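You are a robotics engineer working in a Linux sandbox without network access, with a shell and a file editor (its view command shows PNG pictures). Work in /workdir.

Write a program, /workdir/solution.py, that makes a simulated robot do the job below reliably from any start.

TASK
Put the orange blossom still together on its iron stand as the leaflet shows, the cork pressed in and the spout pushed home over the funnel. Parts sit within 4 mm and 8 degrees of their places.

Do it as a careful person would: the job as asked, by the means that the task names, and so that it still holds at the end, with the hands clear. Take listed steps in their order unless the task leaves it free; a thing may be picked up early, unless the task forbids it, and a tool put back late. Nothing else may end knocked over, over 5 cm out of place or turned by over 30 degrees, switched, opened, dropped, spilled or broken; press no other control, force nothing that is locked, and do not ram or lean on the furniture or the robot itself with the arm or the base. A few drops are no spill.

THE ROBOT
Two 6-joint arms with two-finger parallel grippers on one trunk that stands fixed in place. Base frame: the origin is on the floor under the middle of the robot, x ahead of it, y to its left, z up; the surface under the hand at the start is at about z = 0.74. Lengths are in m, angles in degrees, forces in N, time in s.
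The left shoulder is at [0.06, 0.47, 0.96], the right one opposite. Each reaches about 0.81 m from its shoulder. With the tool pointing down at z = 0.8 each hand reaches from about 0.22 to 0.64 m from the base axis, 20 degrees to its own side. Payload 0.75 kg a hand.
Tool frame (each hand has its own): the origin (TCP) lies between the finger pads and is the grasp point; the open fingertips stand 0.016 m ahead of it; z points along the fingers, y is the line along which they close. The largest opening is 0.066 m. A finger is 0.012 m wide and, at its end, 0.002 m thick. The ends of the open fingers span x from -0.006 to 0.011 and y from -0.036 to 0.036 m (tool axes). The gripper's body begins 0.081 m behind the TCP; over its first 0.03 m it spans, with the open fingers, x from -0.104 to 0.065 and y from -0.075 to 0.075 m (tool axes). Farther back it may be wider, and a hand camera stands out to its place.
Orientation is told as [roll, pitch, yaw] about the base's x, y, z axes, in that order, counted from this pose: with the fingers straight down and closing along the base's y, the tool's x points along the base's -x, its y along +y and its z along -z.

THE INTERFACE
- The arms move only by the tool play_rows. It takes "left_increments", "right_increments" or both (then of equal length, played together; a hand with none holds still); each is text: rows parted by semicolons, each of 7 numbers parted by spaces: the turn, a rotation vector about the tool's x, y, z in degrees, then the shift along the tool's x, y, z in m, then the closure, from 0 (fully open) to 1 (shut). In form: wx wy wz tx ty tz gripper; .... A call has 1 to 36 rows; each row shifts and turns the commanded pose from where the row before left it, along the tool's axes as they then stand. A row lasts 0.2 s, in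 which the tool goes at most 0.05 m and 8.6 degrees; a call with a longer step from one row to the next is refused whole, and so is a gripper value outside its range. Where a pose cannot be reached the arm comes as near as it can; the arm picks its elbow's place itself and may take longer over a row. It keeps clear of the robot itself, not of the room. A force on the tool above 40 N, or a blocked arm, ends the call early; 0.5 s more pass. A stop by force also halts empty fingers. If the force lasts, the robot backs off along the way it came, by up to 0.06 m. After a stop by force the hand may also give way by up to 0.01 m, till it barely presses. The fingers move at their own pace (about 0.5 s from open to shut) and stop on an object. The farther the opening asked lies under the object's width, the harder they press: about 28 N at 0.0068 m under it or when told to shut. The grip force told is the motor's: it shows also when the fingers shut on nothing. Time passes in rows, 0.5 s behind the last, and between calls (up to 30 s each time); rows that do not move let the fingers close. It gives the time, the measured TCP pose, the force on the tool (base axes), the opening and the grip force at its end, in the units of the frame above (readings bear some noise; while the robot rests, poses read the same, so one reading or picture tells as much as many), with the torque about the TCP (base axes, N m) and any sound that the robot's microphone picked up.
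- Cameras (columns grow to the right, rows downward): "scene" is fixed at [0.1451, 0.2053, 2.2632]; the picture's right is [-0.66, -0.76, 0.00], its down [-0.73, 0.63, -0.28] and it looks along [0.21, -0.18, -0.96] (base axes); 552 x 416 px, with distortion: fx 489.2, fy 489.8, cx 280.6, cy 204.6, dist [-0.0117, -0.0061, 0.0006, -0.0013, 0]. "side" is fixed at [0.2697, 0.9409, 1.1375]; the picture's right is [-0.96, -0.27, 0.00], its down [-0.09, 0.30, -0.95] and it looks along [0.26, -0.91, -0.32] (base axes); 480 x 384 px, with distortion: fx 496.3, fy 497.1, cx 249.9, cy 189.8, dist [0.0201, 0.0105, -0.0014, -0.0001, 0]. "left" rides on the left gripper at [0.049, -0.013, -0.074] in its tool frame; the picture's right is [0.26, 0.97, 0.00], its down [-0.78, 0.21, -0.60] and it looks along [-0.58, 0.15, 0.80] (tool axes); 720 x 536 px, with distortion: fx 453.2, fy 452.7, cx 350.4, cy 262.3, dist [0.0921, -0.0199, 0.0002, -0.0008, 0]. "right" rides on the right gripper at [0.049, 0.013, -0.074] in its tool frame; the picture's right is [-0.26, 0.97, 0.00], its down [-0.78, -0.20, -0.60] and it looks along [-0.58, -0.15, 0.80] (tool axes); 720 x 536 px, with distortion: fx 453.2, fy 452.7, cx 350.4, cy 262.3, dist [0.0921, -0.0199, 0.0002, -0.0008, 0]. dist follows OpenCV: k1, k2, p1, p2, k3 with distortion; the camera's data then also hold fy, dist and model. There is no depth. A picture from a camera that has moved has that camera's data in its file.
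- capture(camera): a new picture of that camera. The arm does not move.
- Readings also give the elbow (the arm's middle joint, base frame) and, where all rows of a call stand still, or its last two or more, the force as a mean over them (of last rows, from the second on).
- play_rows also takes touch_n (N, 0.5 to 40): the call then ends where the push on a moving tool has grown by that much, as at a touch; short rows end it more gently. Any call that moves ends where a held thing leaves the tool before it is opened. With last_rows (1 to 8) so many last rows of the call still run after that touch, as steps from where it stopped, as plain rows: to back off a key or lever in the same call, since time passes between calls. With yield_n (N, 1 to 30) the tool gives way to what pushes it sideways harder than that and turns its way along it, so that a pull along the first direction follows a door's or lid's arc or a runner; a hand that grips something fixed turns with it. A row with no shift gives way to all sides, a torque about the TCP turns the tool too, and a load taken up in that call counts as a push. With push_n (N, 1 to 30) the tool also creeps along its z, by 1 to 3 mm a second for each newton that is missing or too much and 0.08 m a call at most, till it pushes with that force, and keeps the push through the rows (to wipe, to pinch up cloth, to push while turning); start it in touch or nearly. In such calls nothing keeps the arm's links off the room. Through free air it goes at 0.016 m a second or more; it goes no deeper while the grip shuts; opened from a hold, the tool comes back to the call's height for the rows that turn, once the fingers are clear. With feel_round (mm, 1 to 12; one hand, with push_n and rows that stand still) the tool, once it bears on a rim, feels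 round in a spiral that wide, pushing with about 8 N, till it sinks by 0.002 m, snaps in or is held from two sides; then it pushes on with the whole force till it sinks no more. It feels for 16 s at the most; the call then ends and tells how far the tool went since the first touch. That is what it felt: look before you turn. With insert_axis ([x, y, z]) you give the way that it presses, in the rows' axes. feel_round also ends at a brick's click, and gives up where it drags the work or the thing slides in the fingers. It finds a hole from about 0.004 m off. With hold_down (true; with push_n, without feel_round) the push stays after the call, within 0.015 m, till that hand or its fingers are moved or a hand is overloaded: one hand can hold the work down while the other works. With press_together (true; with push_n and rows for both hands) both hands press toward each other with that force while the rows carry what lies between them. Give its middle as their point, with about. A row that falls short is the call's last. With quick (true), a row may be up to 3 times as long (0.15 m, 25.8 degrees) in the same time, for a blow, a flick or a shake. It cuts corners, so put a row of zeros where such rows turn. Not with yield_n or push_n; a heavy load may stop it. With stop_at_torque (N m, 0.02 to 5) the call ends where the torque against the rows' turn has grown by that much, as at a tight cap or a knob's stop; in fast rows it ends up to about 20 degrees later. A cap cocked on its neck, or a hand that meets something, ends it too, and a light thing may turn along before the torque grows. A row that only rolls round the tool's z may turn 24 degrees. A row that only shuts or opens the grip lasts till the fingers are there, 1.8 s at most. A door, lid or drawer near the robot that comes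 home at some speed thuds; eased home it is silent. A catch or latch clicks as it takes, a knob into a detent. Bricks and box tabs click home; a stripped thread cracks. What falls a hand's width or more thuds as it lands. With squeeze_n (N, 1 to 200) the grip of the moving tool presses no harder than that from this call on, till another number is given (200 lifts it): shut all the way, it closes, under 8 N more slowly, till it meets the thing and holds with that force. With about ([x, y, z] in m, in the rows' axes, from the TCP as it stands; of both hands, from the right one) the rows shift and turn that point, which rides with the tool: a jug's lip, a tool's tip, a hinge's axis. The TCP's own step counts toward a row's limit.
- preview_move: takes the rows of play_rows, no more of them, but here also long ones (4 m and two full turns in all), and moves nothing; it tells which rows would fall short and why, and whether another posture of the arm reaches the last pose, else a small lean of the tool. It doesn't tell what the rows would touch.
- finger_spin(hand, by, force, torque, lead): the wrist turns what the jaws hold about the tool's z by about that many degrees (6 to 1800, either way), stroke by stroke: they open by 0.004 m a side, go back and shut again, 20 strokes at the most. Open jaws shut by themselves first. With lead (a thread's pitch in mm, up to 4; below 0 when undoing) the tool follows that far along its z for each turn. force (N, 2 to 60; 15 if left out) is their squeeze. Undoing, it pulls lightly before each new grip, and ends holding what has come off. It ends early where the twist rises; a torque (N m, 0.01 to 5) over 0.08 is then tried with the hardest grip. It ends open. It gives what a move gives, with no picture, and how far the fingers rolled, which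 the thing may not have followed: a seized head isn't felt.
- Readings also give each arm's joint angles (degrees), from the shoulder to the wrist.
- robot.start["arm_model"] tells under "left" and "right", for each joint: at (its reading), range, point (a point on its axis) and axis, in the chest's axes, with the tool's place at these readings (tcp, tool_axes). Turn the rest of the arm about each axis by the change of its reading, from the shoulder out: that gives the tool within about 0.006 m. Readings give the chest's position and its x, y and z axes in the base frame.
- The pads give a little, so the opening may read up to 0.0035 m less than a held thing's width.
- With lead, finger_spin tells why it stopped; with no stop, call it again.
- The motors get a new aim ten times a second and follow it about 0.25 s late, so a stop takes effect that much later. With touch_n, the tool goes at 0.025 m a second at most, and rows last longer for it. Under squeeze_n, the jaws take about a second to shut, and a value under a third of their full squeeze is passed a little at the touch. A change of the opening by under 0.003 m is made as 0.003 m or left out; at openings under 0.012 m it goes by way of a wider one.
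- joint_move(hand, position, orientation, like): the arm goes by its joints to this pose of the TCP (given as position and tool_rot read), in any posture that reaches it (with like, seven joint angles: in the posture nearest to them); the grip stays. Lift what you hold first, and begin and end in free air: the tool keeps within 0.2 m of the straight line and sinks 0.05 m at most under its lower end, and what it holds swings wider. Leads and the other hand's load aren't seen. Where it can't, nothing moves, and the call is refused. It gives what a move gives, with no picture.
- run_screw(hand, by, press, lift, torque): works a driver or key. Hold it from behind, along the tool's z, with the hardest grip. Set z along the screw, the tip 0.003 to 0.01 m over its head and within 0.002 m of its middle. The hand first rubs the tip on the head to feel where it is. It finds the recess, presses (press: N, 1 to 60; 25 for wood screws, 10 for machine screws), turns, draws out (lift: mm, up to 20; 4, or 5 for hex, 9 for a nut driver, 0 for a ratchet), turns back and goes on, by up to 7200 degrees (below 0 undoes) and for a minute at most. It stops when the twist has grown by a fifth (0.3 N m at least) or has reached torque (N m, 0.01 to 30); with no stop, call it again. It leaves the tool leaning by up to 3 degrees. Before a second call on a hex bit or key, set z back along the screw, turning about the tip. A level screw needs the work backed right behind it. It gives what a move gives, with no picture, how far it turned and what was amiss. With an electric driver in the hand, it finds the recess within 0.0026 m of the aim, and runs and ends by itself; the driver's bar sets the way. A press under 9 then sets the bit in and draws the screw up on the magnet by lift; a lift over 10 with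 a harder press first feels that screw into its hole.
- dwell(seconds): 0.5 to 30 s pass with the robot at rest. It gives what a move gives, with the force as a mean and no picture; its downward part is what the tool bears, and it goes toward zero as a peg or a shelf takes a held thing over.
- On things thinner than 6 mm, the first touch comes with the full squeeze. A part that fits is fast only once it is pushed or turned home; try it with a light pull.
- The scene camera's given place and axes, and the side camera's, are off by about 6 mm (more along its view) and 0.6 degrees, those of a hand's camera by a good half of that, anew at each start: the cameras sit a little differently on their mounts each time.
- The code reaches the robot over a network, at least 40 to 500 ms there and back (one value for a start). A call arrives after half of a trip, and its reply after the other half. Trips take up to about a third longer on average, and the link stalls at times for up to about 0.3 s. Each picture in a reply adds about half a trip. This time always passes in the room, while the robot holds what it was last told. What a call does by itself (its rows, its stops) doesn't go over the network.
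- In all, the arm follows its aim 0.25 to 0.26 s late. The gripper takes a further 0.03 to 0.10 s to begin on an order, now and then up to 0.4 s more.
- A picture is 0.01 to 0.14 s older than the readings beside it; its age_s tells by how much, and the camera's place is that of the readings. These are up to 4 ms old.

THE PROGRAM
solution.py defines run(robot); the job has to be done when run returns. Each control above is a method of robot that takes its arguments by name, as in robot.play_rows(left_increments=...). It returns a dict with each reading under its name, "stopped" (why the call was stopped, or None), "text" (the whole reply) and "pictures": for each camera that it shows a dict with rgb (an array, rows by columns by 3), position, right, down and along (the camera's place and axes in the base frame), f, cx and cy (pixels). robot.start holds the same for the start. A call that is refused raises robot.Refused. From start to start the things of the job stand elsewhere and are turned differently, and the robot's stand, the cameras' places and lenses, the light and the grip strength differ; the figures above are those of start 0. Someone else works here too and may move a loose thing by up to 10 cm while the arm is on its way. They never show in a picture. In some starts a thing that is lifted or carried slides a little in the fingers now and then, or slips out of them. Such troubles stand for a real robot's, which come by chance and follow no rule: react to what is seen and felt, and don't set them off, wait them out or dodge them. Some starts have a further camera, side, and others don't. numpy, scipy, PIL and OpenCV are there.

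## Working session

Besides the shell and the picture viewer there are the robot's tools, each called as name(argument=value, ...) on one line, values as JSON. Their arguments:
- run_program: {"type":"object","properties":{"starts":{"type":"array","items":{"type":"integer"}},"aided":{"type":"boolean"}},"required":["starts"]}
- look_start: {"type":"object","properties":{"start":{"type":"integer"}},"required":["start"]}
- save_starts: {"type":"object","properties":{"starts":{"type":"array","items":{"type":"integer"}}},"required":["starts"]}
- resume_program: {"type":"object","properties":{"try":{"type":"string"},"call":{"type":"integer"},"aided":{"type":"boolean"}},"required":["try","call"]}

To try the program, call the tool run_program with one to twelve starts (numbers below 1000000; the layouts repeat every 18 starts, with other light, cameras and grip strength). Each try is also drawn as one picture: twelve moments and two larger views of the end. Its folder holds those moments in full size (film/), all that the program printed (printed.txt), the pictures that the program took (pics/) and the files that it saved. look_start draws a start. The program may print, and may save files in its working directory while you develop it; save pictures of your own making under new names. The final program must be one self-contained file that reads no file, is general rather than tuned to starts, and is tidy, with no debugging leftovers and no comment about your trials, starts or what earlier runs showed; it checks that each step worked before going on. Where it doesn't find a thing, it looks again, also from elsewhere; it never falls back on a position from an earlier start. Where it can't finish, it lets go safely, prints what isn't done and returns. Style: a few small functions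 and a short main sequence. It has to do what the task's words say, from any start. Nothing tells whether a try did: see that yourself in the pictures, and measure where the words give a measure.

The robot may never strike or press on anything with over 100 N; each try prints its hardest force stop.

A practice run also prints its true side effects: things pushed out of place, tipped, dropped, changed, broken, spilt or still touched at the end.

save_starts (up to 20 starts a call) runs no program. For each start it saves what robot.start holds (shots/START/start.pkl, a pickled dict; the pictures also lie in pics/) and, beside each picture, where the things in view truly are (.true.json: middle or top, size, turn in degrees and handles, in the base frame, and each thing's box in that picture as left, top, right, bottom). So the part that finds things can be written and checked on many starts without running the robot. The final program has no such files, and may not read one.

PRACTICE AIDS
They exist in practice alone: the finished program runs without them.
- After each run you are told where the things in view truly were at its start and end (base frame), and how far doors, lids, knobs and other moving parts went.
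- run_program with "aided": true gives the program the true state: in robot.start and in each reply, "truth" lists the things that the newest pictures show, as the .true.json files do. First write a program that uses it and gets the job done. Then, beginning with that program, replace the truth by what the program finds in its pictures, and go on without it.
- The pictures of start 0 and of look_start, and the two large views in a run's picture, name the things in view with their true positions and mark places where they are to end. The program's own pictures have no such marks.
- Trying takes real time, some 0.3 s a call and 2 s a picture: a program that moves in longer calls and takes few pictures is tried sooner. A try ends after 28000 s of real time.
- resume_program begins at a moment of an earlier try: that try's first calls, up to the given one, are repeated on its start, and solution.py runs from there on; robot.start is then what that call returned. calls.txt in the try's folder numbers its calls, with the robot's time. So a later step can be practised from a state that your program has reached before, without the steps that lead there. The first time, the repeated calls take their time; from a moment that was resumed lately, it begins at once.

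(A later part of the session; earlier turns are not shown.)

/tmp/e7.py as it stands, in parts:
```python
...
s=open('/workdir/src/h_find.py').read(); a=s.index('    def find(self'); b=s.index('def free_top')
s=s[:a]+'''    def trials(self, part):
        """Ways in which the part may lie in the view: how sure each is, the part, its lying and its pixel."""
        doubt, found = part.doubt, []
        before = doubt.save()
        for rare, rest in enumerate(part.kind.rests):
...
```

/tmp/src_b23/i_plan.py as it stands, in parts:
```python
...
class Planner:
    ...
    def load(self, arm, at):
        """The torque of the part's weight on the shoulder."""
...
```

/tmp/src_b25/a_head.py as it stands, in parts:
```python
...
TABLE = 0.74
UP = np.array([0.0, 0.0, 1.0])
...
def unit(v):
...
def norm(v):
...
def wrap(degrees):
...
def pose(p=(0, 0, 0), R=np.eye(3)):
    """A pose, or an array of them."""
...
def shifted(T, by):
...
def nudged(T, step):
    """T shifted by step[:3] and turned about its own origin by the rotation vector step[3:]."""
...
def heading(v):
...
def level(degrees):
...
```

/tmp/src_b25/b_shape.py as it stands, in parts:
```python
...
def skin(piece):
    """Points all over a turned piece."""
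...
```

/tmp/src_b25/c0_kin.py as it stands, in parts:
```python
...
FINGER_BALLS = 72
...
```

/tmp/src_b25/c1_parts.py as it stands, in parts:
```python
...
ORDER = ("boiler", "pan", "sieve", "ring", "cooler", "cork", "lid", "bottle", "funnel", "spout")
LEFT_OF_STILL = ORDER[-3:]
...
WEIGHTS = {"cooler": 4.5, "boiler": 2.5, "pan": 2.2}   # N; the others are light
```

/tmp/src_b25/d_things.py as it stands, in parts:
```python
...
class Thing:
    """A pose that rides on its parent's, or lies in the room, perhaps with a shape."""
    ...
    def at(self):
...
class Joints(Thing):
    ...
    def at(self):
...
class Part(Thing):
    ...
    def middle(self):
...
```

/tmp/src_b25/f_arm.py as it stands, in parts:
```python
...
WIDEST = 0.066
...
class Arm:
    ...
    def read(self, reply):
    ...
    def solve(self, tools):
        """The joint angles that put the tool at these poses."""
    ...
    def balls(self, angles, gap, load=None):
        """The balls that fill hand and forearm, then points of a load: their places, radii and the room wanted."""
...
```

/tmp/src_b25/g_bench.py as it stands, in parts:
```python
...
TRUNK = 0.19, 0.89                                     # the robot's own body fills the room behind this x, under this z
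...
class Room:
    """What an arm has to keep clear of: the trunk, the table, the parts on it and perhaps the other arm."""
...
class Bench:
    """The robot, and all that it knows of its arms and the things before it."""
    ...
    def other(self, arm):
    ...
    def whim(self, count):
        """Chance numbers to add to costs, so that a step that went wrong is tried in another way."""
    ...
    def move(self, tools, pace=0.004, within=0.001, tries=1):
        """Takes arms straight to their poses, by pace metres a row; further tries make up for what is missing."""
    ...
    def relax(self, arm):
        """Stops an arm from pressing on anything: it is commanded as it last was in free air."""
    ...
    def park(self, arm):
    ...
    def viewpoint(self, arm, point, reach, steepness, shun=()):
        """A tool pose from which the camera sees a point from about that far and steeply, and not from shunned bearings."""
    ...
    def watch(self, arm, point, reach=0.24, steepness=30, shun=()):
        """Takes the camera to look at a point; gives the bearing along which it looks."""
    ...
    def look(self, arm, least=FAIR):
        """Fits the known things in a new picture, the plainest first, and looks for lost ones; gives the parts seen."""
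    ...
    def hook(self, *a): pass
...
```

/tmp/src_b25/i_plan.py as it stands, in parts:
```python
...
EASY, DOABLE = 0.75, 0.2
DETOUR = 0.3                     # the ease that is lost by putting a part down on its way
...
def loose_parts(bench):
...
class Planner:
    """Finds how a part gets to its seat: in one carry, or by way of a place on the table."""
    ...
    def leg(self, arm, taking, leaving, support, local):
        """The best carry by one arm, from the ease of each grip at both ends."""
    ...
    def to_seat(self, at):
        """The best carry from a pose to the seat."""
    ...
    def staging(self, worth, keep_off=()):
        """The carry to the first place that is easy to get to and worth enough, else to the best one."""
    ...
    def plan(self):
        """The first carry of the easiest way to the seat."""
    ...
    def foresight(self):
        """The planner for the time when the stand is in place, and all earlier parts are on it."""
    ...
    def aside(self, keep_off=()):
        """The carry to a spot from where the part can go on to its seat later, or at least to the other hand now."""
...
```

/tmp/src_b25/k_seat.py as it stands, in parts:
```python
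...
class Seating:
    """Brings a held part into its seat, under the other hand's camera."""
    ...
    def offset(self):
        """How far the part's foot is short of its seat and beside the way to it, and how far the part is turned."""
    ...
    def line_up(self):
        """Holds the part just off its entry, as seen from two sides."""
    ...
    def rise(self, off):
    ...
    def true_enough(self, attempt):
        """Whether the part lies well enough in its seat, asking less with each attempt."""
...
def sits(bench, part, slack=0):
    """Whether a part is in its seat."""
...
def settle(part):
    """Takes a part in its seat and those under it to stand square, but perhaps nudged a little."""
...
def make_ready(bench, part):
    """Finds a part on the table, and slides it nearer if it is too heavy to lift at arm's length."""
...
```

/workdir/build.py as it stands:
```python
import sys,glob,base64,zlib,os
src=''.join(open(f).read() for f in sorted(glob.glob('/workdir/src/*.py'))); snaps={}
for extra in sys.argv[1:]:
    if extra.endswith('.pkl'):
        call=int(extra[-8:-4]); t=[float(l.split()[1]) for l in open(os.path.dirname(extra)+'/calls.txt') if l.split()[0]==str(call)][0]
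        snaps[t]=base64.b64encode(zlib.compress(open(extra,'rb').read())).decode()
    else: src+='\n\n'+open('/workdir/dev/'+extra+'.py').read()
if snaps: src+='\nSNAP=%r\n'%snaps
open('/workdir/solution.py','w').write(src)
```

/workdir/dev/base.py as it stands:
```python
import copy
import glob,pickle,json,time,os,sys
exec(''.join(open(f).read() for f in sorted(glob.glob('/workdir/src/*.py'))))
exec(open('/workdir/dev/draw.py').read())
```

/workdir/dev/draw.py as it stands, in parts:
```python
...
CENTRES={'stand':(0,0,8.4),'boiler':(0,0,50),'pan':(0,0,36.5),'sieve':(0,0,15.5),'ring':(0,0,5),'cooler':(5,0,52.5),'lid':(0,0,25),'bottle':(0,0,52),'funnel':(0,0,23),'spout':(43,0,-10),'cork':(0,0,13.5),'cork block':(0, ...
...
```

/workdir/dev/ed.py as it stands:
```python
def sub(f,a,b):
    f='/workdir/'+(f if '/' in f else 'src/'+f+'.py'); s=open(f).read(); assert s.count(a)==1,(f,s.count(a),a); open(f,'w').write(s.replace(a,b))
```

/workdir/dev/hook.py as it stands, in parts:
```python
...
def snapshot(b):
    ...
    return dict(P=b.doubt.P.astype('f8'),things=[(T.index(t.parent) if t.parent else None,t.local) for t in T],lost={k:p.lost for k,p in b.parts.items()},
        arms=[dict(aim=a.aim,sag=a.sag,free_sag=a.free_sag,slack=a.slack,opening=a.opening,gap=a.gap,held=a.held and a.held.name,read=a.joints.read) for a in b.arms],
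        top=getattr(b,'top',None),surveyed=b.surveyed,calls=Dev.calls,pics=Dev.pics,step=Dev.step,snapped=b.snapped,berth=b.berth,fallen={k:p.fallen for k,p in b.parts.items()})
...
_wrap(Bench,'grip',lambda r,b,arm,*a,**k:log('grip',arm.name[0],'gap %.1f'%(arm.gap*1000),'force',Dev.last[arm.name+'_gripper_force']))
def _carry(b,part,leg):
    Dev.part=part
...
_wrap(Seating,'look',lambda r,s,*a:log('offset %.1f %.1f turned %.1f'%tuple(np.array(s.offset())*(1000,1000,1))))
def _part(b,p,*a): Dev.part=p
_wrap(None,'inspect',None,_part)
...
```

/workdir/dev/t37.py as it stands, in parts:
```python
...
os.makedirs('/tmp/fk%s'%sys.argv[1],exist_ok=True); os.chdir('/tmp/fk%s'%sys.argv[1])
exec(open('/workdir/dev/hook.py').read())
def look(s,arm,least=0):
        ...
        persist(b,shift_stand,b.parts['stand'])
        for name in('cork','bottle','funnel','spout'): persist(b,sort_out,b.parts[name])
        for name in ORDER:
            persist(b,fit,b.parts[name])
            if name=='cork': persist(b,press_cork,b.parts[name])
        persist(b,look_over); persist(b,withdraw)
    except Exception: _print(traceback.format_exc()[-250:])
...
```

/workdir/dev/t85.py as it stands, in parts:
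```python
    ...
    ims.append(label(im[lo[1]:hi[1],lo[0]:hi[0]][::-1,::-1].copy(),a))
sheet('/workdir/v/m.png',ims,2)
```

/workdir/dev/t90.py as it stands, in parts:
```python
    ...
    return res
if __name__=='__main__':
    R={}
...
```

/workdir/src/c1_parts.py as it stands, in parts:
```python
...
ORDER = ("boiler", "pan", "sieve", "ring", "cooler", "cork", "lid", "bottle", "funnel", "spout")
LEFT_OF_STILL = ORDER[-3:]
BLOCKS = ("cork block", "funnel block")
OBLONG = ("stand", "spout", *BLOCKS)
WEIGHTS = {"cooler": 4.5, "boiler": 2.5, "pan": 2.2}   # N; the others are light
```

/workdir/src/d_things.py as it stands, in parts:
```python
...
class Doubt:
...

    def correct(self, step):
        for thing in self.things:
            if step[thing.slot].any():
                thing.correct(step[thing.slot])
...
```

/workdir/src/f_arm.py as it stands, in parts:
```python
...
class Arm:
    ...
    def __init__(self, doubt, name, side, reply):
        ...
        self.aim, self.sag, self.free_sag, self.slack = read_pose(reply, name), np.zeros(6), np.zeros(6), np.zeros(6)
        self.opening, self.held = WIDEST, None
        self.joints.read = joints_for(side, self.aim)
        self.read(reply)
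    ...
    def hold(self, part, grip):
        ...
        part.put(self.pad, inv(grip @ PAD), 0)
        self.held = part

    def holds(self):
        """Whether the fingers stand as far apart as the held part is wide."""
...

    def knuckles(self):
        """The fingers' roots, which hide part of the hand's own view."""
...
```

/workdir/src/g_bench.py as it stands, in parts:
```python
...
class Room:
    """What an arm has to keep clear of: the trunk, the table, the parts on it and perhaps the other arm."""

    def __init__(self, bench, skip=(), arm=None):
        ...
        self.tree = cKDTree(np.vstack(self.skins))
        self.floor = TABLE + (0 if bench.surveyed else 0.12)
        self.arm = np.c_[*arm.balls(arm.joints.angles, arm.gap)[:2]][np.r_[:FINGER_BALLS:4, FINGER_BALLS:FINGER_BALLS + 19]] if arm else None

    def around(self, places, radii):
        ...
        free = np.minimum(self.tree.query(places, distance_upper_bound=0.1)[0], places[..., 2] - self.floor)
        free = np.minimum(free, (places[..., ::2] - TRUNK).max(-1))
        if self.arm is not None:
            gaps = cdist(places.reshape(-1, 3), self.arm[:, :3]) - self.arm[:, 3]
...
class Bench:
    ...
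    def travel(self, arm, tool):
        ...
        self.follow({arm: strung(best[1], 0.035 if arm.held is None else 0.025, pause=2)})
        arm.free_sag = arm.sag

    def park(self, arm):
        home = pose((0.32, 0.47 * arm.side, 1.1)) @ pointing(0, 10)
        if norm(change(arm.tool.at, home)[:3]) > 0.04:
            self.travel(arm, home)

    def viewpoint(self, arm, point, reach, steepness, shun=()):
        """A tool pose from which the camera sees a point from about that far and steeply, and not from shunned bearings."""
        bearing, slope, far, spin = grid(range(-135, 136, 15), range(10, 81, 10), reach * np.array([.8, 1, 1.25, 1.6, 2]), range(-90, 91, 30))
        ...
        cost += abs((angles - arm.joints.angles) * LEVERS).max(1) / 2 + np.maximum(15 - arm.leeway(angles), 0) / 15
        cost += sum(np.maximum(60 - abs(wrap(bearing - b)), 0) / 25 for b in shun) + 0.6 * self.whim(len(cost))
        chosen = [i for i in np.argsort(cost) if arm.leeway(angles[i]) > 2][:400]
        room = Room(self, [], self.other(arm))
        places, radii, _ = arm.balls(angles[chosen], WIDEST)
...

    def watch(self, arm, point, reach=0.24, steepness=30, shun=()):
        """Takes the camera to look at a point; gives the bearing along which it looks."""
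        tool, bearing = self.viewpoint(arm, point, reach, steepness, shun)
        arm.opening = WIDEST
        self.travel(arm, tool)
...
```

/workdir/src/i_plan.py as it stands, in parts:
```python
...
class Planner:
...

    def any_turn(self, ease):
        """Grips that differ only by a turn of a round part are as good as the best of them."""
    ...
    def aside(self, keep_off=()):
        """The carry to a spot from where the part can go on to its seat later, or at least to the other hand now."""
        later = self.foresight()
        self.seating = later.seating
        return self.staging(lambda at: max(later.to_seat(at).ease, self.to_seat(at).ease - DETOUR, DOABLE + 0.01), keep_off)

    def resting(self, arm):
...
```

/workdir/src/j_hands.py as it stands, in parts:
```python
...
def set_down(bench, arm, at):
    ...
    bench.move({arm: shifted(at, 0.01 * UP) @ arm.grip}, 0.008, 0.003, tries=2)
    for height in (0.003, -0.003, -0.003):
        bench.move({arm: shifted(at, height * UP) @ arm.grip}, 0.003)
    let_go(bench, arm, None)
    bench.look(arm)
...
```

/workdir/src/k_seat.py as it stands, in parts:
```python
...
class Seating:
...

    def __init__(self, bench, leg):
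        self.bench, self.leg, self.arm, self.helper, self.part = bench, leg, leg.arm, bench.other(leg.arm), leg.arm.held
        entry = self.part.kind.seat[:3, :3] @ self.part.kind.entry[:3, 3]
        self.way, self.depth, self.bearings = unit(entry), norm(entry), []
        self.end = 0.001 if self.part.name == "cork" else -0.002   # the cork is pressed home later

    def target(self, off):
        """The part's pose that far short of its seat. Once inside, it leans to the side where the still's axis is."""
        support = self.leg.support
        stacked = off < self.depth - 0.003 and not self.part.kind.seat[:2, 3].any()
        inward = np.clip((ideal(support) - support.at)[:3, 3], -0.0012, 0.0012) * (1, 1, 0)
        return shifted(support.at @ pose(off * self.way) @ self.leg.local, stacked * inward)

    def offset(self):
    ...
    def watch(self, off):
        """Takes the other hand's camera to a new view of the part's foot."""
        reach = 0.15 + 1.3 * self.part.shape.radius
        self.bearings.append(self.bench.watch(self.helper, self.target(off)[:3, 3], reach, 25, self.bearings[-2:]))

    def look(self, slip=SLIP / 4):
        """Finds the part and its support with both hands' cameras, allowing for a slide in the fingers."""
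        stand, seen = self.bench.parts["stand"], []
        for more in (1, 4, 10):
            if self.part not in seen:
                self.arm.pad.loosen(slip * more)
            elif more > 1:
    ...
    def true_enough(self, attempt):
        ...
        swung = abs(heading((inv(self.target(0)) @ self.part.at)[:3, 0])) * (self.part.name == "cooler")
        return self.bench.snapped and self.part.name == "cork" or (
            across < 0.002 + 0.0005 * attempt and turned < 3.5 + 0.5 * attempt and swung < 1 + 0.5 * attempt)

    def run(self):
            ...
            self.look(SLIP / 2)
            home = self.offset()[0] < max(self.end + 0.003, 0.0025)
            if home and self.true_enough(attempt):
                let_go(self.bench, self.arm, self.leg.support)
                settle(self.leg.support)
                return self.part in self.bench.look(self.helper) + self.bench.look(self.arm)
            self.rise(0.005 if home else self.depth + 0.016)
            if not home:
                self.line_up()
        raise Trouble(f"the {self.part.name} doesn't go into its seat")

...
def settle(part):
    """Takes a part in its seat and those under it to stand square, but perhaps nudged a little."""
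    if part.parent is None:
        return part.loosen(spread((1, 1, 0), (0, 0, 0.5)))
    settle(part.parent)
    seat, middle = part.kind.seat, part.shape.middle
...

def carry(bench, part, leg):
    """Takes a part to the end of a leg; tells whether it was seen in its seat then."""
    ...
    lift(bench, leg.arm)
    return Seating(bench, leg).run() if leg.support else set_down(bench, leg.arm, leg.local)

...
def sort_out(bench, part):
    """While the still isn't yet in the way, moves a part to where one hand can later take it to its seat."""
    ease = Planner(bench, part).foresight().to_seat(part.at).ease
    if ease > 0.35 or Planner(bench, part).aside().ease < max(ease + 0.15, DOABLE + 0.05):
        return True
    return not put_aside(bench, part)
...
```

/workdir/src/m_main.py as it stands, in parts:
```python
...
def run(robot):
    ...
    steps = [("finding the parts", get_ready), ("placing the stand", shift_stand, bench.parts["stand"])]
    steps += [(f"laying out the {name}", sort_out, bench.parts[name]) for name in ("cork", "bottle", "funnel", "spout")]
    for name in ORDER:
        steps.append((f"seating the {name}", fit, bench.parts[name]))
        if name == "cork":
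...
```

```bash
cd /workdir && cat > dev/t95.py <<'EOF'
exec(open('/workdir/dev/base.py').read()); exec(open('/workdir/dev/replay.py').read())
np.set_printoptions(precision=3,suppress=True,linewidth=200,sign=' ')
for d in sorted(glob.glob('/workdir/runs/025_*')):
    run=d.split('/')[-1]; out=[]
    L=[l.split() for l in open(d+'/log.txt')]; part=None
    for w in L:
        if len(w)>3 and w[2]=='LEG': part=w[3]
        if len(w)>3 and w[2]=='=====' and w[3] in('let_go',):
            b=snapshot_bench(run,int(w[0])); l,r=b.arms
            places,radii,_=l.balls(l.joints.angles,l.gap); A=Room(b,[],r).arm
            g=(cdist(places,A[:,:3])-A[:,3]-radii[:,None]).min()
            if g<0.04: out.append('%s@%s %.0f'%(part,w[0],g*1000))
    print(run,out)
EOF
cd dev; python3 t95.py; cat ../src/c0_kin.py; sed -n 1,60p ../src/h_find.py
```

```text
025_start48 ['sieve@381 27']
025_start49 ['sieve@213 21', 'spout@635 12']
025_start50 ['sieve@446 12', 'ring@483 35', 'spout@764 19']
025_start51 ['spout@589 17']
025_start52 []
025_start53 ['pan@359 31', 'sieve@463 21', 'spout@802 32']
025_start54 ['pan@332 33', 'sieve@375 19', 'lid@558 33']
025_start55 ['sieve@352 15', 'lid@581 29']
025_start57 ['pan@298 36', 'sieve@349 21', 'lid@552 39']
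025_start58 []
025_start59 ['sieve@305 22']
025_start60 ['sieve@294 22', 'lid@470 26']


# ---------------------------------------------------------------- the arms' geometry

# Joint by joint: the axis it turns about and the link that follows it.
LINKS = ((2, (0, 0, 0)), (1, (0.06, 0, 0.3)), (1, (0, 0, 0.3)), (2, (0, 0, 0)), (1, (0, 0, 0)), (2, (0, 0, 0.1998)))
UPPER_ARM, FOREARM, WRIST_TO_TCP = (norm(LINKS[i][1]) for i in (1, 2, 5))
BEND = np.degrees(np.arctan2(0.06, 0.3))
# The joint angles that are used: within the ranges, and away from a straight elbow or wrist.
LOWEST, HIGHEST = np.array([-110, -70, 24, -165, 12, -168]), np.array([110, 67, 150, 165, 122, 168])
STRONGEST = 11.1   # N m with which a shoulder still moves up


def shoulder(side):
    return np.array([0.06, 0.47 * side, 0.96])


def links(side, joints):
    """The poses of the six joints and of the tool. Side is 1 for the left arm and -1 for the right."""
    joints = np.asarray(joints, float)
    T, poses = pose(shoulder(side)), []
    for i, (axis, link) in enumerate(LINKS):
        T = T @ turn(axis, joints[..., i] * (-side if axis == 2 else 1))
        poses.append(T)
        T = T @ pose(link)
    return np.stack([*poses, T], -3)


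def joint_slopes(side, joints):
    """How the tool is nudged by a radian of each joint."""
    poses = links(side, joints)
    axes = np.array([T[:3, axis] * (-side if axis == 2 else 1) for T, (axis, _) in zip(poses, LINKS)])
    return np.c_[np.cross(axes, poses[6, :3, 3] - poses[:6, :3, 3]), axes].T


def joints_for(side, tool):
    """The joint angles for tool poses; out of reach, the elbow comes out straight."""
    x, y, z = np.moveaxis(tool[..., :3, 3] - WRIST_TO_TCP * tool[..., :3, 2] - shoulder(side), -1, 0)
    d = np.sqrt(x * x + y * y + z * z)
    swing = np.degrees(np.arctan2(y, x))
    inner = np.arccos(np.clip((UPPER_ARM ** 2 + d * d - FOREARM ** 2) / (2 * UPPER_ARM * d), -1, 1))
    lift = np.degrees(np.arctan2(np.hypot(x, y), z) - inner) - BEND
    elbow = np.degrees(np.arccos(np.clip((d * d - UPPER_ARM ** 2 - FOREARM ** 2) / (2 * UPPER_ARM * FOREARM), -1, 1))) + BEND
    M = turn(1, -lift - elbow) @ turn(2, -swing) @ tool
    wrist = np.degrees([np.arctan2(M[..., 1, 2], M[..., 0, 2]), np.arccos(np.clip(M[..., 2, 2], -1, 1)),
                        np.arctan2(M[..., 2, 1], -M[..., 2, 0])])
    return np.stack([-side * swing, lift, elbow, -side * wrist[0], wrist[1], -side * wrist[2]], -1)


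def strain(side, joints):
    """About the torque (N m) with which the shoulder holds up the arm's own weight."""
    levers = np.linalg.norm(links(side, joints)[..., :2, 3] - shoulder(side)[:2], axis=-1)
    return levers @ (0, 0, 8.6, 7.7, 0, 0, 4)


def finger(side):
    def end(x0, x1, y0, y1, z):
        return np.array([(x0, side * y0, z), (x1, side * y0, z), (x1, side * y1, z), (x0, side * y1, z)])[::side] / 1000
    return Prism(end(-30.3, 25, 8, 37.8, -65), end(-1.2, 8.9, 0, 1.5, 16.1), HAND)


def hand_balls(side, gap):
    """Balls that fill the hand, the fingers' first: rows of x, y, z in the tool's frame, radius and room wanted."""
    balls = [(*(f.top[i] + share * (f.bottom[i] - f.top[i]) + (0, way * gap / 2, 0)), 0.004 * share, 0.003 + 0.012 * share)
             for way in (1, -1) for f in [finger(way)] for i in range(4) for share in (0, .06, .14, .25, .4, .55, .7, .85, 1)]
    body = [(0, y, -96, 23) for y in range(-58, 59, 29)] + [(56, -13 * side, -83, 14), (36, -13 * side, -100, 12)]
    body += [(-82, 0, -97, 28), (-45, 0, -115, 16), (0, 0, -130, 30), (0, 0, -165, 36), (0, 0, -200, 42)]
    return np.vstack([balls, np.c_[body, np.full(len(body), 20)] / 1000])


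FINGER_BALLS = 72
FOREARM_BALLS = np.array([(0, 0, z, 0.036, 0.03) for z in np.arange(0, 0.27, 0.045)])


def camera_mount(side):
    return frame((-0.5774, 0.1528 * side, 0.802), (0.2563 * side, 0.9666, 0), (0.0487, -0.013 * side, -0.0737))


# ---------------------------------------------------------------- finding things on the table

LARGE = 0.058   # parts of a greater radius lie flat on the table, and aren't mistaken for the leaflet's drawings
CELL = 0.004
CELLS = np.stack(np.meshgrid(np.arange(0.2, 0.9, CELL), np.arange(-0.76, 0.76, CELL), TABLE, indexing="ij"), -1)[:, :, 0]


class Search:
    """Looks in one view for parts whose place isn't known: first by their colour, then by their edges."""

    def __init__(self, view, scenery, top):
        self.view, self.scenery, self.top = view, scenery, top
        width, height = np.array(view.size) // 4
        rows, columns = grid(range(height), range(width))
        hidden = np.isfinite(view.cast(scenery, 4.0 * np.c_[columns, rows] + 1.5)[0]).reshape(height, width)
        self.bare = 1 - cv2.resize(cv2.dilate(np.float32(hidden), None), view.size)
        tone, bare = self.from_above(0)
        bluish = tone[(bare > 0.5) & (tone[..., 0] < 0) & (tone[..., 1] < -0.01)]
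        self.table = np.median(bluish, 0) if len(bluish) else np.zeros(3)

    def from_above(self, height):
        """The tones on a level plane, and where it shows over the table."""
        pixels = self.view.project(CELLS + height * UP)
        shown = self.view.inside(pixels, 0) & (CELLS[..., 0] > self.top[0, 0] - 0.035)
        return sample(self.view.tones(1), pixels), sample(self.bare, pixels) * shown

    def likeness(self, tone, stuff):
        weights = np.array([1.3, 1, 0.4])
        off = np.linalg.norm((tone - self.table - FILLS[stuff]) * weights, axis=-1)
        width = 0.3 * np.linalg.norm(FILLS[stuff] * weights, axis=-1) + 0.04 + 0.04 * (stuff == BACKGROUND)
        return np.exp(-0.5 * (off / width) ** 2)

    def clues(self, shape, rest):
        """Where a patch of the shape's colour and size lies on the table: the best few places for its middle."""
        middle = apply(rest, shape.middle)
        radii = np.linalg.norm((apply(rest, shape.skin) - middle)[:, :2], axis=1) / CELL
        outer = np.percentile(radii, 90)
        line = np.arange(-int(1.2 * outer + 5), int(1.2 * outer + 5) + 1)
        r = np.hypot(*np.meshgrid(line, line))
        inside, border = (r > radii.min() - 0.5) & (r < outer), (r > 1.2 * outer + 1) & (r < line[-1])
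        tone, bare = self.from_above(middle[2])
        alike, blank = (self.likeness(tone, stuff) for stuff in ((shape.prisms or shape.lathes)[0].stuff, BACKGROUND))
        patch = cv2.filter2D(np.maximum(alike - blank, 0) * bare, -1, inside / inside.sum())
        clear = cv2.filter2D(blank * bare + 0.6 * (1 - bare), -1, border / border.sum())
        score = np.float32(patch * clear * ((CELLS[..., 0] < self.top[1, 0] + 0.005) | (shape.radius > LARGE)))
        peaks = np.flatnonzero((score > 0.06) & (score >= cv2.dilate(score, np.ones((len(line) // 2,) * 2, np.uint8))))
        return CELLS.reshape(-1, 3)[peaks[np.argsort(-score.ravel()[peaks])[:3]]] + middle[2] * UP

    def lay(self, part, lying, pixel):
        """Puts the part on the table, lying so, with its middle at that pixel."""
        middle, eye, ray = apply(lying, part.shape.middle), self.view.eye, self.view.rays(pixel[None])[0]
        height, tilt = (6, 7) if part.fallen else (0.3, 0.2) if part.shape.radius > LARGE else (1.5, 2)
        unsure = spread((30, 30, height), (tilt, tilt, 20))
        part.put(None, shifted(lying, eye + ray * (TABLE + middle[2] - eye[2]) / ray[2] - middle), unsure)

    def guesses(self, part, rest, place):
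        """The best few ways to lay the part near a place: (score, lying, pixel)."""
        steps = 1 if part.name not in OBLONG and abs(rest[2, 2]) > 0.99 else 24
```

```bash
cd /workdir && cat > /tmp/e1.py <<'EOF'
import sys; sys.path.insert(0,'/workdir/dev')
from ed import sub
# E, G
sub('g_bench','''"""What an arm has to keep clear of: the trunk, the table, the parts on it and perhaps the other arm."""''',
 '''"""What an arm has to keep clear of: the trunk, the table, the wall at its right, the parts and perhaps the other arm."""''')
sub('g_bench','''        self.floor = TABLE + (0 if bench.surveyed else 0.12)
        self.arm = np.c_[*arm.balls(arm.joints.angles, arm.gap)[:2]][np.r_[:FINGER_BALLS:4, FINGER_BALLS:FINGER_BALLS + 19]] if arm else None
''','''        self.floor, self.wall = TABLE + (0 if bench.surveyed else 0.12), bench.top[0, 1] - 0.13
        self.arm = arm and arm.claim()
''')
sub('g_bench','''        free = np.minimum(free, (places[..., ::2] - TRUNK).max(-1))
''','''        free = np.minimum(free, np.minimum((places[..., ::2] - TRUNK).max(-1), places[..., 1] - self.wall))
''')
sub('f_arm','''        self.opening, self.held = WIDEST, None
''','''        self.opening, self.held, self.bound = WIDEST, None, None   # bound: the pose to which it takes what it holds
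''')
sub('f_arm','''        self.held = part

''','''        self.held, self.bound = part, self.tool.at

''')
sub('f_arm','''    def knuckles(self):''','''    def claim(self):
        """The room that the arm takes, now and where it is bound: rows of x, y, z and radius."""
        postures = [self.joints.angles] + ([self.solve(self.bound)] if self.held else [])
        balls = np.array([np.c_[*self.balls(angles, self.gap)[:2]] for angles in postures])
        return np.vstack([*balls[:, :FINGER_BALLS:4], *balls[:, FINGER_BALLS:]])

    def knuckles(self):''')
# facing
sub('g_bench','''    def viewpoint(self, arm, point, reach, steepness, shun=()):
        """A tool pose from which the camera sees a point from about that far and steeply, and not from shunned bearings."""''',
'''    def viewpoint(self, arm, point, reach, steepness, shun=(), seek=()):
        """A tool pose from which the camera sees a point from about that far and steeply, along a sought or no shunned bearing."""''')
sub('g_bench','''        cost += sum(np.maximum(60 - abs(wrap(bearing - b)), 0) / 25 for b in shun) + 0.6 * self.whim(len(cost))
''','''        cost += sum(np.maximum(60 - abs(wrap(bearing - b)), 0) / 25 for b in shun) + 0.6 * self.whim(len(cost))
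        cost += sum(abs(wrap(bearing - b)) / 15 for b in seek)
''')
sub('g_bench','''    def watch(self, arm, point, reach=0.24, steepness=30, shun=()):''','''    def watch(self, arm, point, reach, steepness, shun=(), seek=()):''')
sub('g_bench','''self.viewpoint(arm, point, reach, steepness, shun)
''','''self.viewpoint(arm, point, reach, steepness, shun, seek)
''')
# F
sub('j_hands','''    for height in (0.003, -0.003, -0.003):
        bench.move({arm: shifted(at, height * UP) @ arm.grip}, 0.003)
    let_go''','''    arm.free_sag = arm.sag
    for height in (0.003, -0.002, -0.002):
        before = arm.tool.at[2, 3]
        bench.move({arm: shifted(at, height * UP) @ arm.grip}, 0.003)
        if height < 0 and (arm.held.at[2, 3] < at[2, 3] + 0.001 or before - arm.tool.at[2, 3] < 0.001):
            break
    bench.relax(arm)
    let_go''')
# C
sub('d_things','''    def correct(self, step):
        self.local = nudged(self.local, step)
''','''    def loosen_roll(self, degrees):
        """Allows for a turn about its own x axis."""
        roll = np.r_[0, 0, 0, np.radians(degrees) * self.local[:3, 0]]
        self.doubt.P[self.slot, self.slot] += np.outer(roll, roll)

    def correct(self, step):
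        self.local = nudged(self.local, step)
''')
# A, B
sub('k_seat','''    def __init__(self, bench, leg):
        self.bench, self.leg, self.arm, self.helper, self.part = bench, leg, leg.arm, bench.other(leg.arm), leg.arm.held
        entry = self.part.kind.seat[:3, :3] @ self.part.kind.entry[:3, 3]
        self.way, self.depth, self.bearings = unit(entry), norm(entry), []
        self.end = 0.001 if self.part.name == "cork" else -0.002   # the cork is pressed home later

    def target(self, off):
        """The part's pose that far short of its seat. Once inside, it leans to the side where the still's axis is."""
        support = self.leg.support
        stacked = off < self.depth - 0.003 and not self.part.kind.seat[:2, 3].any()
        inward = np.clip((ideal(support) - support.at)[:3, 3], -0.0012, 0.0012) * (1, 1, 0)
        return shifted(support.at @ pose(off * self.way) @ self.leg.local, stacked * inward)
''','''    def __init__(self, bench, leg, inward):
        self.bench, self.leg, self.arm, self.helper, self.part = bench, leg, leg.arm, bench.other(leg.arm), leg.arm.held
        entry = self.part.kind.seat[:3, :3] @ self.part.kind.entry[:3, 3]
        self.way, self.depth, self.inward, self.bearings = unit(entry), norm(entry), inward, []
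        # Heavy parts are set down firmly, light ones so as not to drag their support; the cork is pressed home later.
        self.end = -0.002 if self.part.name in WEIGHTS else 0.003 if self.part.name == "cork" else 0.0005

    def target(self, off):
        """The part's pose that far short of its seat. Once inside, it keeps to the side where the still's axis is."""
        return shifted(self.leg.support.at @ pose(off * self.way) @ self.leg.local, self.inward * (off < self.depth - 0.003))
''')
sub('k_seat','''        reach = 0.15 + 1.3 * self.part.shape.radius
        self.bearings.append(self.bench.watch(self.helper, self.target(off)[:3, 3], reach, 25, self.bearings[-2:]))
''','''        reach, steepness = 0.15 + 1.3 * self.part.shape.radius, 40 if self.part.name == "cooler" else 25
        self.arm.bound = self.target(0) @ self.arm.grip
        self.bearings.append(self.bench.watch(self.helper, self.target(off)[:3, 3], reach, steepness, self.bearings[-2:]))
''')
sub('k_seat','''        stand, seen = self.bench.parts["stand"], []
''','''        stand, seen = self.bench.parts["stand"], []
        if self.part.name == "spout" and self.offset()[0] > self.depth:
            self.part.loosen_roll(6)   # its round sleeve rolls between the pads
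''')
sub('k_seat','''        return self.bench.snapped and self.part.name == "cork" or (
            across''','''        return self.part.name in ("cork", "spout") or (   # their fit guides these two
            across''')
sub('k_seat','''            home = self.offset()[0] < max(self.end + 0.003, 0.0025)
            if home and self.true_enough(attempt):
''','''            short = self.offset()[0] - max(self.end, 0.0005)
            if short < 0.002 and self.true_enough(attempt):
''')
sub('k_seat','''            self.rise(0.005 if home else self.depth + 0.016)
            if not home:
                self.line_up()
''','''            if short < (0.002 if attempt % 2 else 0.005):
                self.rise(max(self.end, 0) + 0.005)
            else:
                self.rise(self.depth + 0.016)
                self.line_up()
''')
sub('k_seat','''def carry(bench, part, leg):''','''def gauge(bench, part):
    """Looks at the still from two sides; gives the shift that brings the next part in its stack nearer to its axis."""
    support, arm = bench.parts[part.kind.support], bench.arms[0]
    if part.name not in STACKED:
        return np.zeros(3)
    settle(support)
    bench.park(bench.other(arm))
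    for side in (90, 180):
        along = heading(bench.parts["stand"].at[:3, 0]) - side
        bench.watch(arm, bench.parts["boiler"].middle(), 0.38, 35, seek=[along])
        bench.look(arm)
    return np.clip(0.7 * (ideal(support) - support.at)[:3, 3], -0.0012, 0.0012) * (1, 1, 0)


def carry(bench, part, leg, inward=0):''')
sub('k_seat','Seating(bench, leg).run()','Seating(bench, leg, inward).run()')
sub('k_seat','''    if part.parent is None:
        make_ready(bench, part)
    return carry(bench, part, Planner(bench, part).plan()) and sits(bench, part)''','''    inward = gauge(bench, part)
    if part.parent is None:
        make_ready(bench, part)
    return carry(bench, part, Planner(bench, part).plan(), inward) and sits(bench, part)''')
sub('c1_parts','''LEFT_OF_STILL = ORDER[-3:]
''','''LEFT_OF_STILL = ORDER[-3:]
STACKED = ("pan", "sieve", "ring", "cooler", "lid")
''')
sub('dev/hook.py','def _carry(b,part,leg):','def _carry(b,part,leg,*a):')
sub('dev/hook.py','''def _part(b,p,*a): Dev.part=p''','''def _gauged(r,b,p):
    if p.name in STACKED:
        s=b.parts[p.kind.support]; txt=''
        if s.name in Dev.truth and 'stand' in Dev.truth:
            t=Dev.truth['stand']; txt=' true %s'%(1000*(np.array(Dev.truth[s.name]['centre'])-t['centre']-level(t['yaw'])*(-0.06-CENTRES['stand'][0]/1000))[:2])
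        log('GAUGE',p.name,'off',1000*(s.at-ideal(s))[:2,3],txt)
_wrap(None,'gauge',_gauged)
def _part(b,p,*a): Dev.part=p''')
sub('dev/hook.py',"held=a.held and a.held.name,read=","held=a.held and a.held.name,bound=a.bound,read=")
EOF
python3 /tmp/e1.py && python3 build.py && grep -n "CENTRES" -r dev/*.py | head -3; cat dev/base.py | head -30; sed -n 125,161p src/h_find.py
```

```text
dev/draw.py:2:CENTRES={'stand':(0,0,8.4),'boiler':(0,0,50),'pan':(0,0,36.5),'sieve':(0,0,15.5),'ring':(0,0,5),'cooler':(5,0,52.5),'lid':(0,0,25),'bottle':(0,0,52),'funnel':(0,0,23),'spout':(43,0,-10),'cork':(0,0,13.5),'cork block':(0,0,9),'funnel block':(0,0,11)}
dev/draw.py:6:    return pose(c)@R@inv(mm(*CENTRES[name]))
dev/hook.py:46:    Dev.errs.update({k:1000*(b.parts[k].middle()-apply(b.parts[k].at,b.parts[k].shape.middle)+apply(b.parts[k].at,np.array(CENTRES[k])/1000)-t['centre']) for k,t in Dev.truth.items() if not b.parts[k].lost})
import copy
import glob,pickle,json,time,os,sys
exec(''.join(open(f).read() for f in sorted(glob.glob('/workdir/src/*.py'))))
exec(open('/workdir/dev/draw.py').read())
                before = part.doubt.save()
                part.lost = self.fit(part, lying, pixel) < SURE or any(overlap(part, other) for other in self.scenery)
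                if part.lost:
                    part.doubt.restore(before)
                    continue
                if part.name == "cooler":
                    self.swivel(part)
                self.scenery.append(part)


def rank(part):
    """Large parts are looked for first, then the blocks, so that they aren't taken for the small ones."""
    return 0 if part.shape.radius > LARGE else 1 if part.name in BLOCKS else 2


def free_top(picture):
    """The least and greatest x and y of the table top before the leaflet."""
    axes = np.c_[picture["right"], picture["down"], picture["along"]]
    view = View(picture, Thing(Doubt(), local=pose(picture["position"], axes)))
    tone, x, y = sample(view.tones(1), view.project(CELLS)), CELLS[..., 0], CELLS[..., 1]
    amid = tone[(abs(x - 0.5) < 0.15) & (abs(y) < 0.4)]
    table = np.median(amid[amid[:, 1] < np.median(amid[:, 1])], 0)
    bare = np.linalg.norm((tone - table) * (1, 1, 0.1), axis=-1) < 0.05
    paper = np.uint8(~bare & (tone[..., 2] < table[2] + 0.03) & (x > 0.6) & (abs(y) < 0.4))
    _, labels, stats, _ = cv2.connectedComponentsWithStats(cv2.morphologyEx(paper, cv2.MORPH_CLOSE, np.ones((3, 3))))
    far = x[labels == 1 + stats[1:, 4].argmax()].min() if stats[1:, 4].max(initial=0) > 300 else FAR
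    x, y = x[bare.mean(1) > 0.25, 0], y[0, bare.mean(0) > 0.25]
    return np.array([(x.min(initial=0.32) + 0.025, y.min(initial=-0.5) + 0.025), (far - 0.02, y.max(initial=0.5) - 0.025)])


def overlap(part, other):
    """Whether two parts take up much the same room."""
    if not isinstance(other, Part) or norm(part.middle() - other.middle()) > part.shape.radius + other.shape.radius:
        return False
    small, large = sorted((part, other), key=lambda p: p.shape.radius)
    sides = ConvexHull(large.skin()).equations
    return ((small.skin() @ sides[:, :3].T + sides[:, 3]).max(1) < 0.002).mean() > 0.45
```

```bash
cd /workdir && ls runs/025_start60/snap* | tr '\n' ' ' | cut -c1-900; cat > dev/t96.py <<'EOF'
exec(open('/workdir/dev/base.py').read()); exec(open('/workdir/dev/replay.py').read())
def plot(b,extra=[],S=520):
    im=np.full((int(0.62*S),int(1.5*S),3),255,np.uint8)
    px=lambda p:np.int32(np.c_[(0.75-p[:,1])*S,(0.82-p[:,0])*S])
    lo,hi=b.top; cv2.rectangle(im,*map(tuple,px(np.array([lo,hi])).tolist()),(200,200,200))
    for k,p in b.parts.items():
        s=p.skin(); cv2.polylines(im,[cv2.convexHull(px(s))],True,(0,0,200),1); cv2.putText(im,k[:6],tuple((px(p.middle()[None])[0]-(15,0)).tolist()),0,0.35,(0,0,0))
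    for e in extra:
        for q in px(e): cv2.circle(im,tuple(q.tolist()),1,(200,100,0))
    return im
if __name__=='__main__':
    ims=[plot(snapshot_bench(sys.argv[1],int(n))) for n in sys.argv[2:]]
    if len(ims)%2: ims.append(0*ims[0])
    cv2.imwrite('/workdir/v/m.png',np.vstack([np.hstack(ims[i:i+2]) for i in range(0,len(ims),2)]))
EOF
cd dev; python3 t96.py 025_start60 20 64 160 478
```

```text
runs/025_start60/snap_0016.pkl runs/025_start60/snap_0018.pkl runs/025_start60/snap_0020.pkl runs/025_start60/snap_0029.pkl runs/025_start60/snap_0036.pkl runs/025_start60/snap_0039.pkl runs/025_start60/snap_0058.pkl runs/025_start60/snap_0060.pkl runs/025_start60/snap_0062.pkl runs/025_start60/snap_0064.pkl runs/025_start60/snap_0066.pkl runs/025_start60/snap_0069.pkl runs/025_start60/snap_0073.pkl runs/025_start60/snap_0082.pkl runs/025_start60/snap_0089.pkl runs/025_start60/snap_0092.pkl runs/025_start60/snap_0111.pkl runs/025_start60/snap_0113.pkl runs/025_start60/snap_0115.pkl runs/025_start60/snap_0135.pkl runs/025_start60/snap_0137.pkl runs/025_start60/snap_0139.pkl runs/025_start60/snap_0142.pkl runs/025_start60/snap_0151.pkl runs/025_start60/snap_0157.pkl runs/025_start60/snap_0160.pkl runs/025_start60/snap_0163.pkl runs/025_start60/snap_0172.pkl runs/025_start60/snap_0196.pkl r
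```

View /workdir/v/m.png

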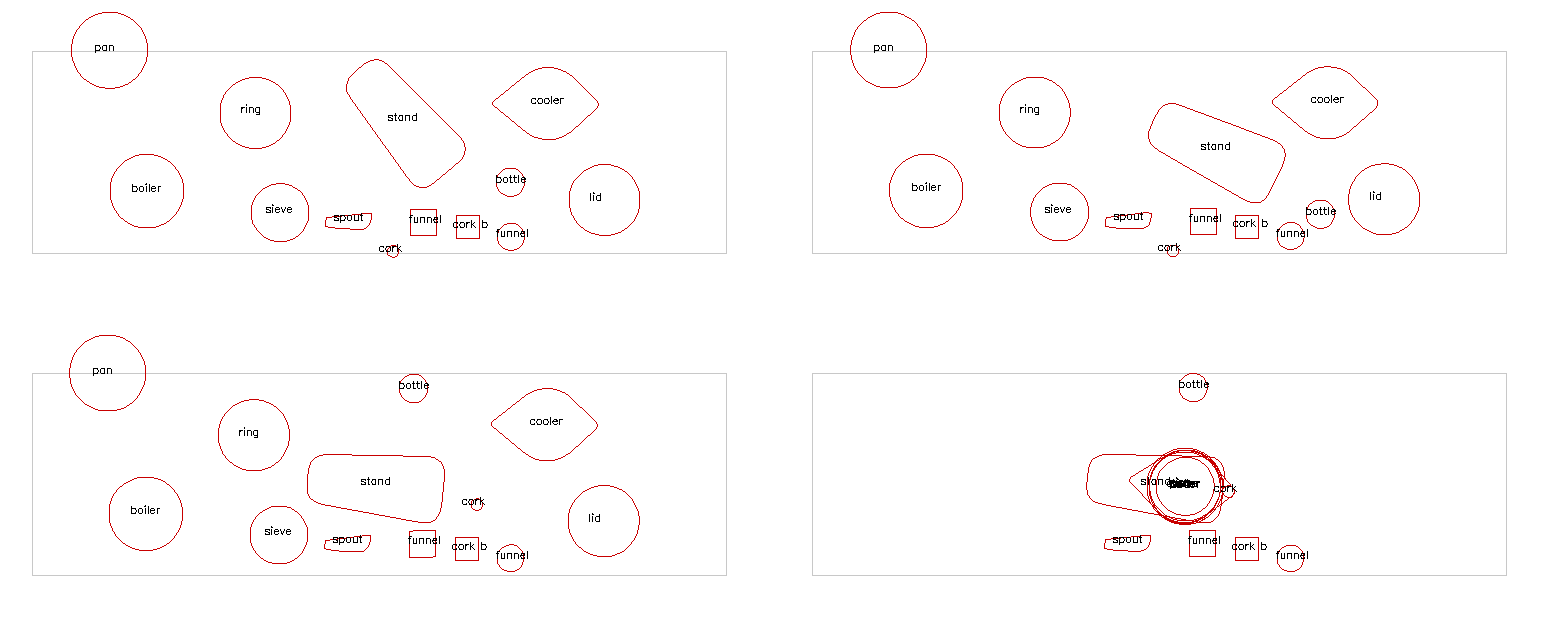

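```bash
cd /workdir && cat > /tmp/e2.py <<'EOF'
import sys; sys.path.insert(0,'/workdir/dev')
from ed import sub
sub('i_plan','''        """The carry to a spot from where the part can go on to its seat later, or at least to the other hand now."""
        later = self.foresight()
        self.seating = later.seating
        return self.staging(lambda at: max(later.to_seat(at).ease, self.to_seat(at).ease - DETOUR, DOABLE + 0.01), keep_off)
''','''        """The carry to a spot from where the part can go on to its seat later, or to the other hand, or at least be taken."""
        def worth(at):
            reach = later.reach(at)
            return max(later.to_seat(at).ease, self.to_seat(at).ease - DETOUR, min(reach, DOABLE + 0.04 * reach))
        later = self.foresight()
        self.seating = later.seating
        return self.staging(worth, keep_off)
''')
sub('i_plan','''    def any_turn(self, ease):''','''    def reach(self, at):
        """The ease of taking the part from a pose, with either hand."""
        return max(self.ease(arm, at, self.wide).max() for arm in self.bench.arms)

    def any_turn(self, ease):''')
sub('k_seat','''    ease = Planner(bench, part).foresight().to_seat(part.at).ease
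    if ease > 0.35 or Planner(bench, part).aside().ease < max(ease + 0.15, DOABLE + 0.05):
''','''    later = Planner(bench, part).foresight()
    ease, stranded = later.to_seat(part.at).ease, later.reach(part.at) < DOABLE
    if ease > 0.35 or Planner(bench, part).aside().ease < max(ease + 0.15, DOABLE + (0 if stranded else 0.05)):
''')
sub('m_main','''    steps += [(f"laying out the {name}", sort_out, bench.parts[name]) for name in ("cork", "bottle", "funnel", "spout")]
    for name in ORDER:
''','''    for name in ORDER:
        if name in ("boiler", "cooler"):
            steps += [(f"laying out the {late}", sort_out, bench.parts[late]) for late in ("cork", *LEFT_OF_STILL)]
''')
sub('dev/t37.py','''        for name in('cork','bottle','funnel','spout'): persist(b,sort_out,b.parts[name])
        for name in ORDER:
''','''        for name in ORDER:
            for late in('cork','bottle','funnel','spout')*(name in('boiler','cooler')): persist(b,sort_out,b.parts[late])
''')
EOF
python3 /tmp/e2.py && python3 build.py; cd dev; export OMP_NUM_THREADS=1 OPENBLAS_NUM_THREADS=1; (timeout 570 python3 t37.py 6 > /tmp/o6.txt 2>&1 &  timeout 570 python3 t37.py 5 1 > /tmp/o5.txt 2>&1; wait); cat /tmp/o6.txt /tmp/o5.txt; grep "LEG\|Trying" /tmp/fk6/log.txt | cut -c1-150
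```

```text
^^^^^^^^^^^^^^^^
  File "<string>", line 122, in persist
  File "<string>", line 2189, in persist
  File "/workdir/dev/t37.py", line 20, in print
    if len(Dev.troubles)>3: raise SystemError
                            ^^^^^^^^^^^^^^^^^
SystemError

6 calls 205 rows 1789 266s ['Trying again: no hand can carry the sieve.', 'Trying again: no hand can carry the sieve.', 'Trying again: no hand can carry the sieve.', 'Trying again: no hand can carry the sieve.']
5 calls 344 rows 3463 130s []
1 calls 430 rows 4200 255s []
  4    0 LEG spout left ease 0.85 to [ 337.8   85.3] tilt 0 az 82 -> tilt 0 az -120
 18    0 LEG pull stand right [589. -25.] 40 [ 569.6   34.5] 24
 40    0 LEG pull stand right [ 569.6   34.5] 24 [560.1  -7.6] 60
 61    0 LEG pull stand left [560.1  -7.6] 60 [ 512.8   13.4] 89
 82    0 LEG pull stand right [ 512.8   13.4] 89 [ 510.5   21. ] 85
106    0 LEG cork right ease 0.78 to [ 460. -160.] tilt 30 az 130 -> tilt 30 az -10
121    0 LEG bottle right ease 1.00 to [ 385.   20.] tilt 10 az -110 -> tilt 10 az 90
136    0 LEG funnel right ease 0.46 to [ 415.   95.] tilt 30 az -95 -> tilt 30 az 50
153    0 LEG boiler left ease 0.72 to stand tilt 50 az -115 -> tilt 50 az -75
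175    0 LEG pan left ease 1.00 to boiler tilt 33 az 30 -> tilt 33 az -29
196    0 LEG sieve right ease -0.64 to pan tilt 20 az 178 -> tilt 20 az 35
196    0 Trying again: no hand can carry the sieve.
199    0 LEG sieve right ease -0.64 to pan tilt 20 az 28 -> tilt 20 az 25
199    0 Trying again: no hand can carry the sieve.
202    0 LEG sieve right ease -0.64 to pan tilt 20 az -132 -> tilt 20 az 75
202    0 Trying again: no hand can carry the sieve.
205    0 LEG sieve right ease -0.64 to pan tilt 20 az 48 -> tilt 20 az 45
205    0 Trying again: no hand can carry the sieve.
```

```bash
cd /workdir && cat >> dev/replay.py <<'EOF'
def snap_file(path):
    class R: start=pickle.load(open('/workdir/shots/0/start.pkl','rb'))
    b=Bench(R); s=pickle.load(open(path,'rb')); T=b.doubt.things
    while len(T)<len(s['things']): Thing(b.doubt)
    b.doubt.P=s['P'].copy()
    for t,(p,l) in zip(T,s['things']): t.parent,t.local=(None if p is None else T[p]),l
    for k,v in s['lost'].items(): b.parts[k].lost=v
    for a,d in zip(b.arms,s['arms']):
        d=dict(d); a.joints.read=d.pop('read'); h=d.pop('held'); a.held=h and b.parts[h]; a.__dict__.update(d); a.bound=d.get('bound',a.tool.at)
    b.top=s['top']; b.surveyed=s['surveyed']; b.berth=s['berth']; return b
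def snapshot_bench(run,snap): return snap_file('/workdir/runs/%s/snap_%04d.pkl'%(run,snap))
EOF
cat > dev/t97.py <<'EOF'
exec(open('/workdir/dev/t96.py').read().split("if __name__")[0])
b=snap_file(sys.argv[1]); p=b.parts[sys.argv[2]]
cv2.imwrite('/workdir/v/m.png',plot(b,S=800))
P=Planner(b,p)
print({a.name:(round(P.taking[a].max(),2),round(P.seating[a].max(),2)) for a in b.arms}, P.to_seat(p.at).ease)
for o in loose_parts(b):
    if o is not p:
        Q=Planner(b,p,[o]); print(o.name,{a.name:(round(Q.taking[a].max(),2),round(Q.seating[a].max(),2)) for a in b.arms},round(Q.to_seat(p.at).ease,2))
EOF
cd dev; python3 t97.py /tmp/fs_6_1.pkl sieve
```

```text
{'left': (np.float64(1.0), np.float64(0.18)), 'right': (np.float64(-0.64), np.float64(1.0))} -0.6431292203737367
ring {'left': (np.float64(1.0), np.float64(0.18)), 'right': (np.float64(-0.64), np.float64(1.0))} -0.64
cooler {'left': (np.float64(1.0), np.float64(0.18)), 'right': (np.float64(-0.64), np.float64(1.0))} -0.64
cork {'left': (np.float64(1.0), np.float64(0.18)), 'right': (np.float64(-0.64), np.float64(1.0))} -0.64
lid {'left': (np.float64(1.0), np.float64(0.18)), 'right': (np.float64(-0.64), np.float64(1.0))} -0.64
bottle {'left': (np.float64(1.0), np.float64(0.18)), 'right': (np.float64(-0.64), np.float64(1.0))} -0.64
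funnel {'left': (np.float64(1.0), np.float64(0.18)), 'right': (np.float64(-0.64), np.float64(1.0))} -0.64
spout {'left': (np.float64(1.0), np.float64(0.18)), 'right': (np.float64(-0.64), np.float64(1.0))} -0.64
```

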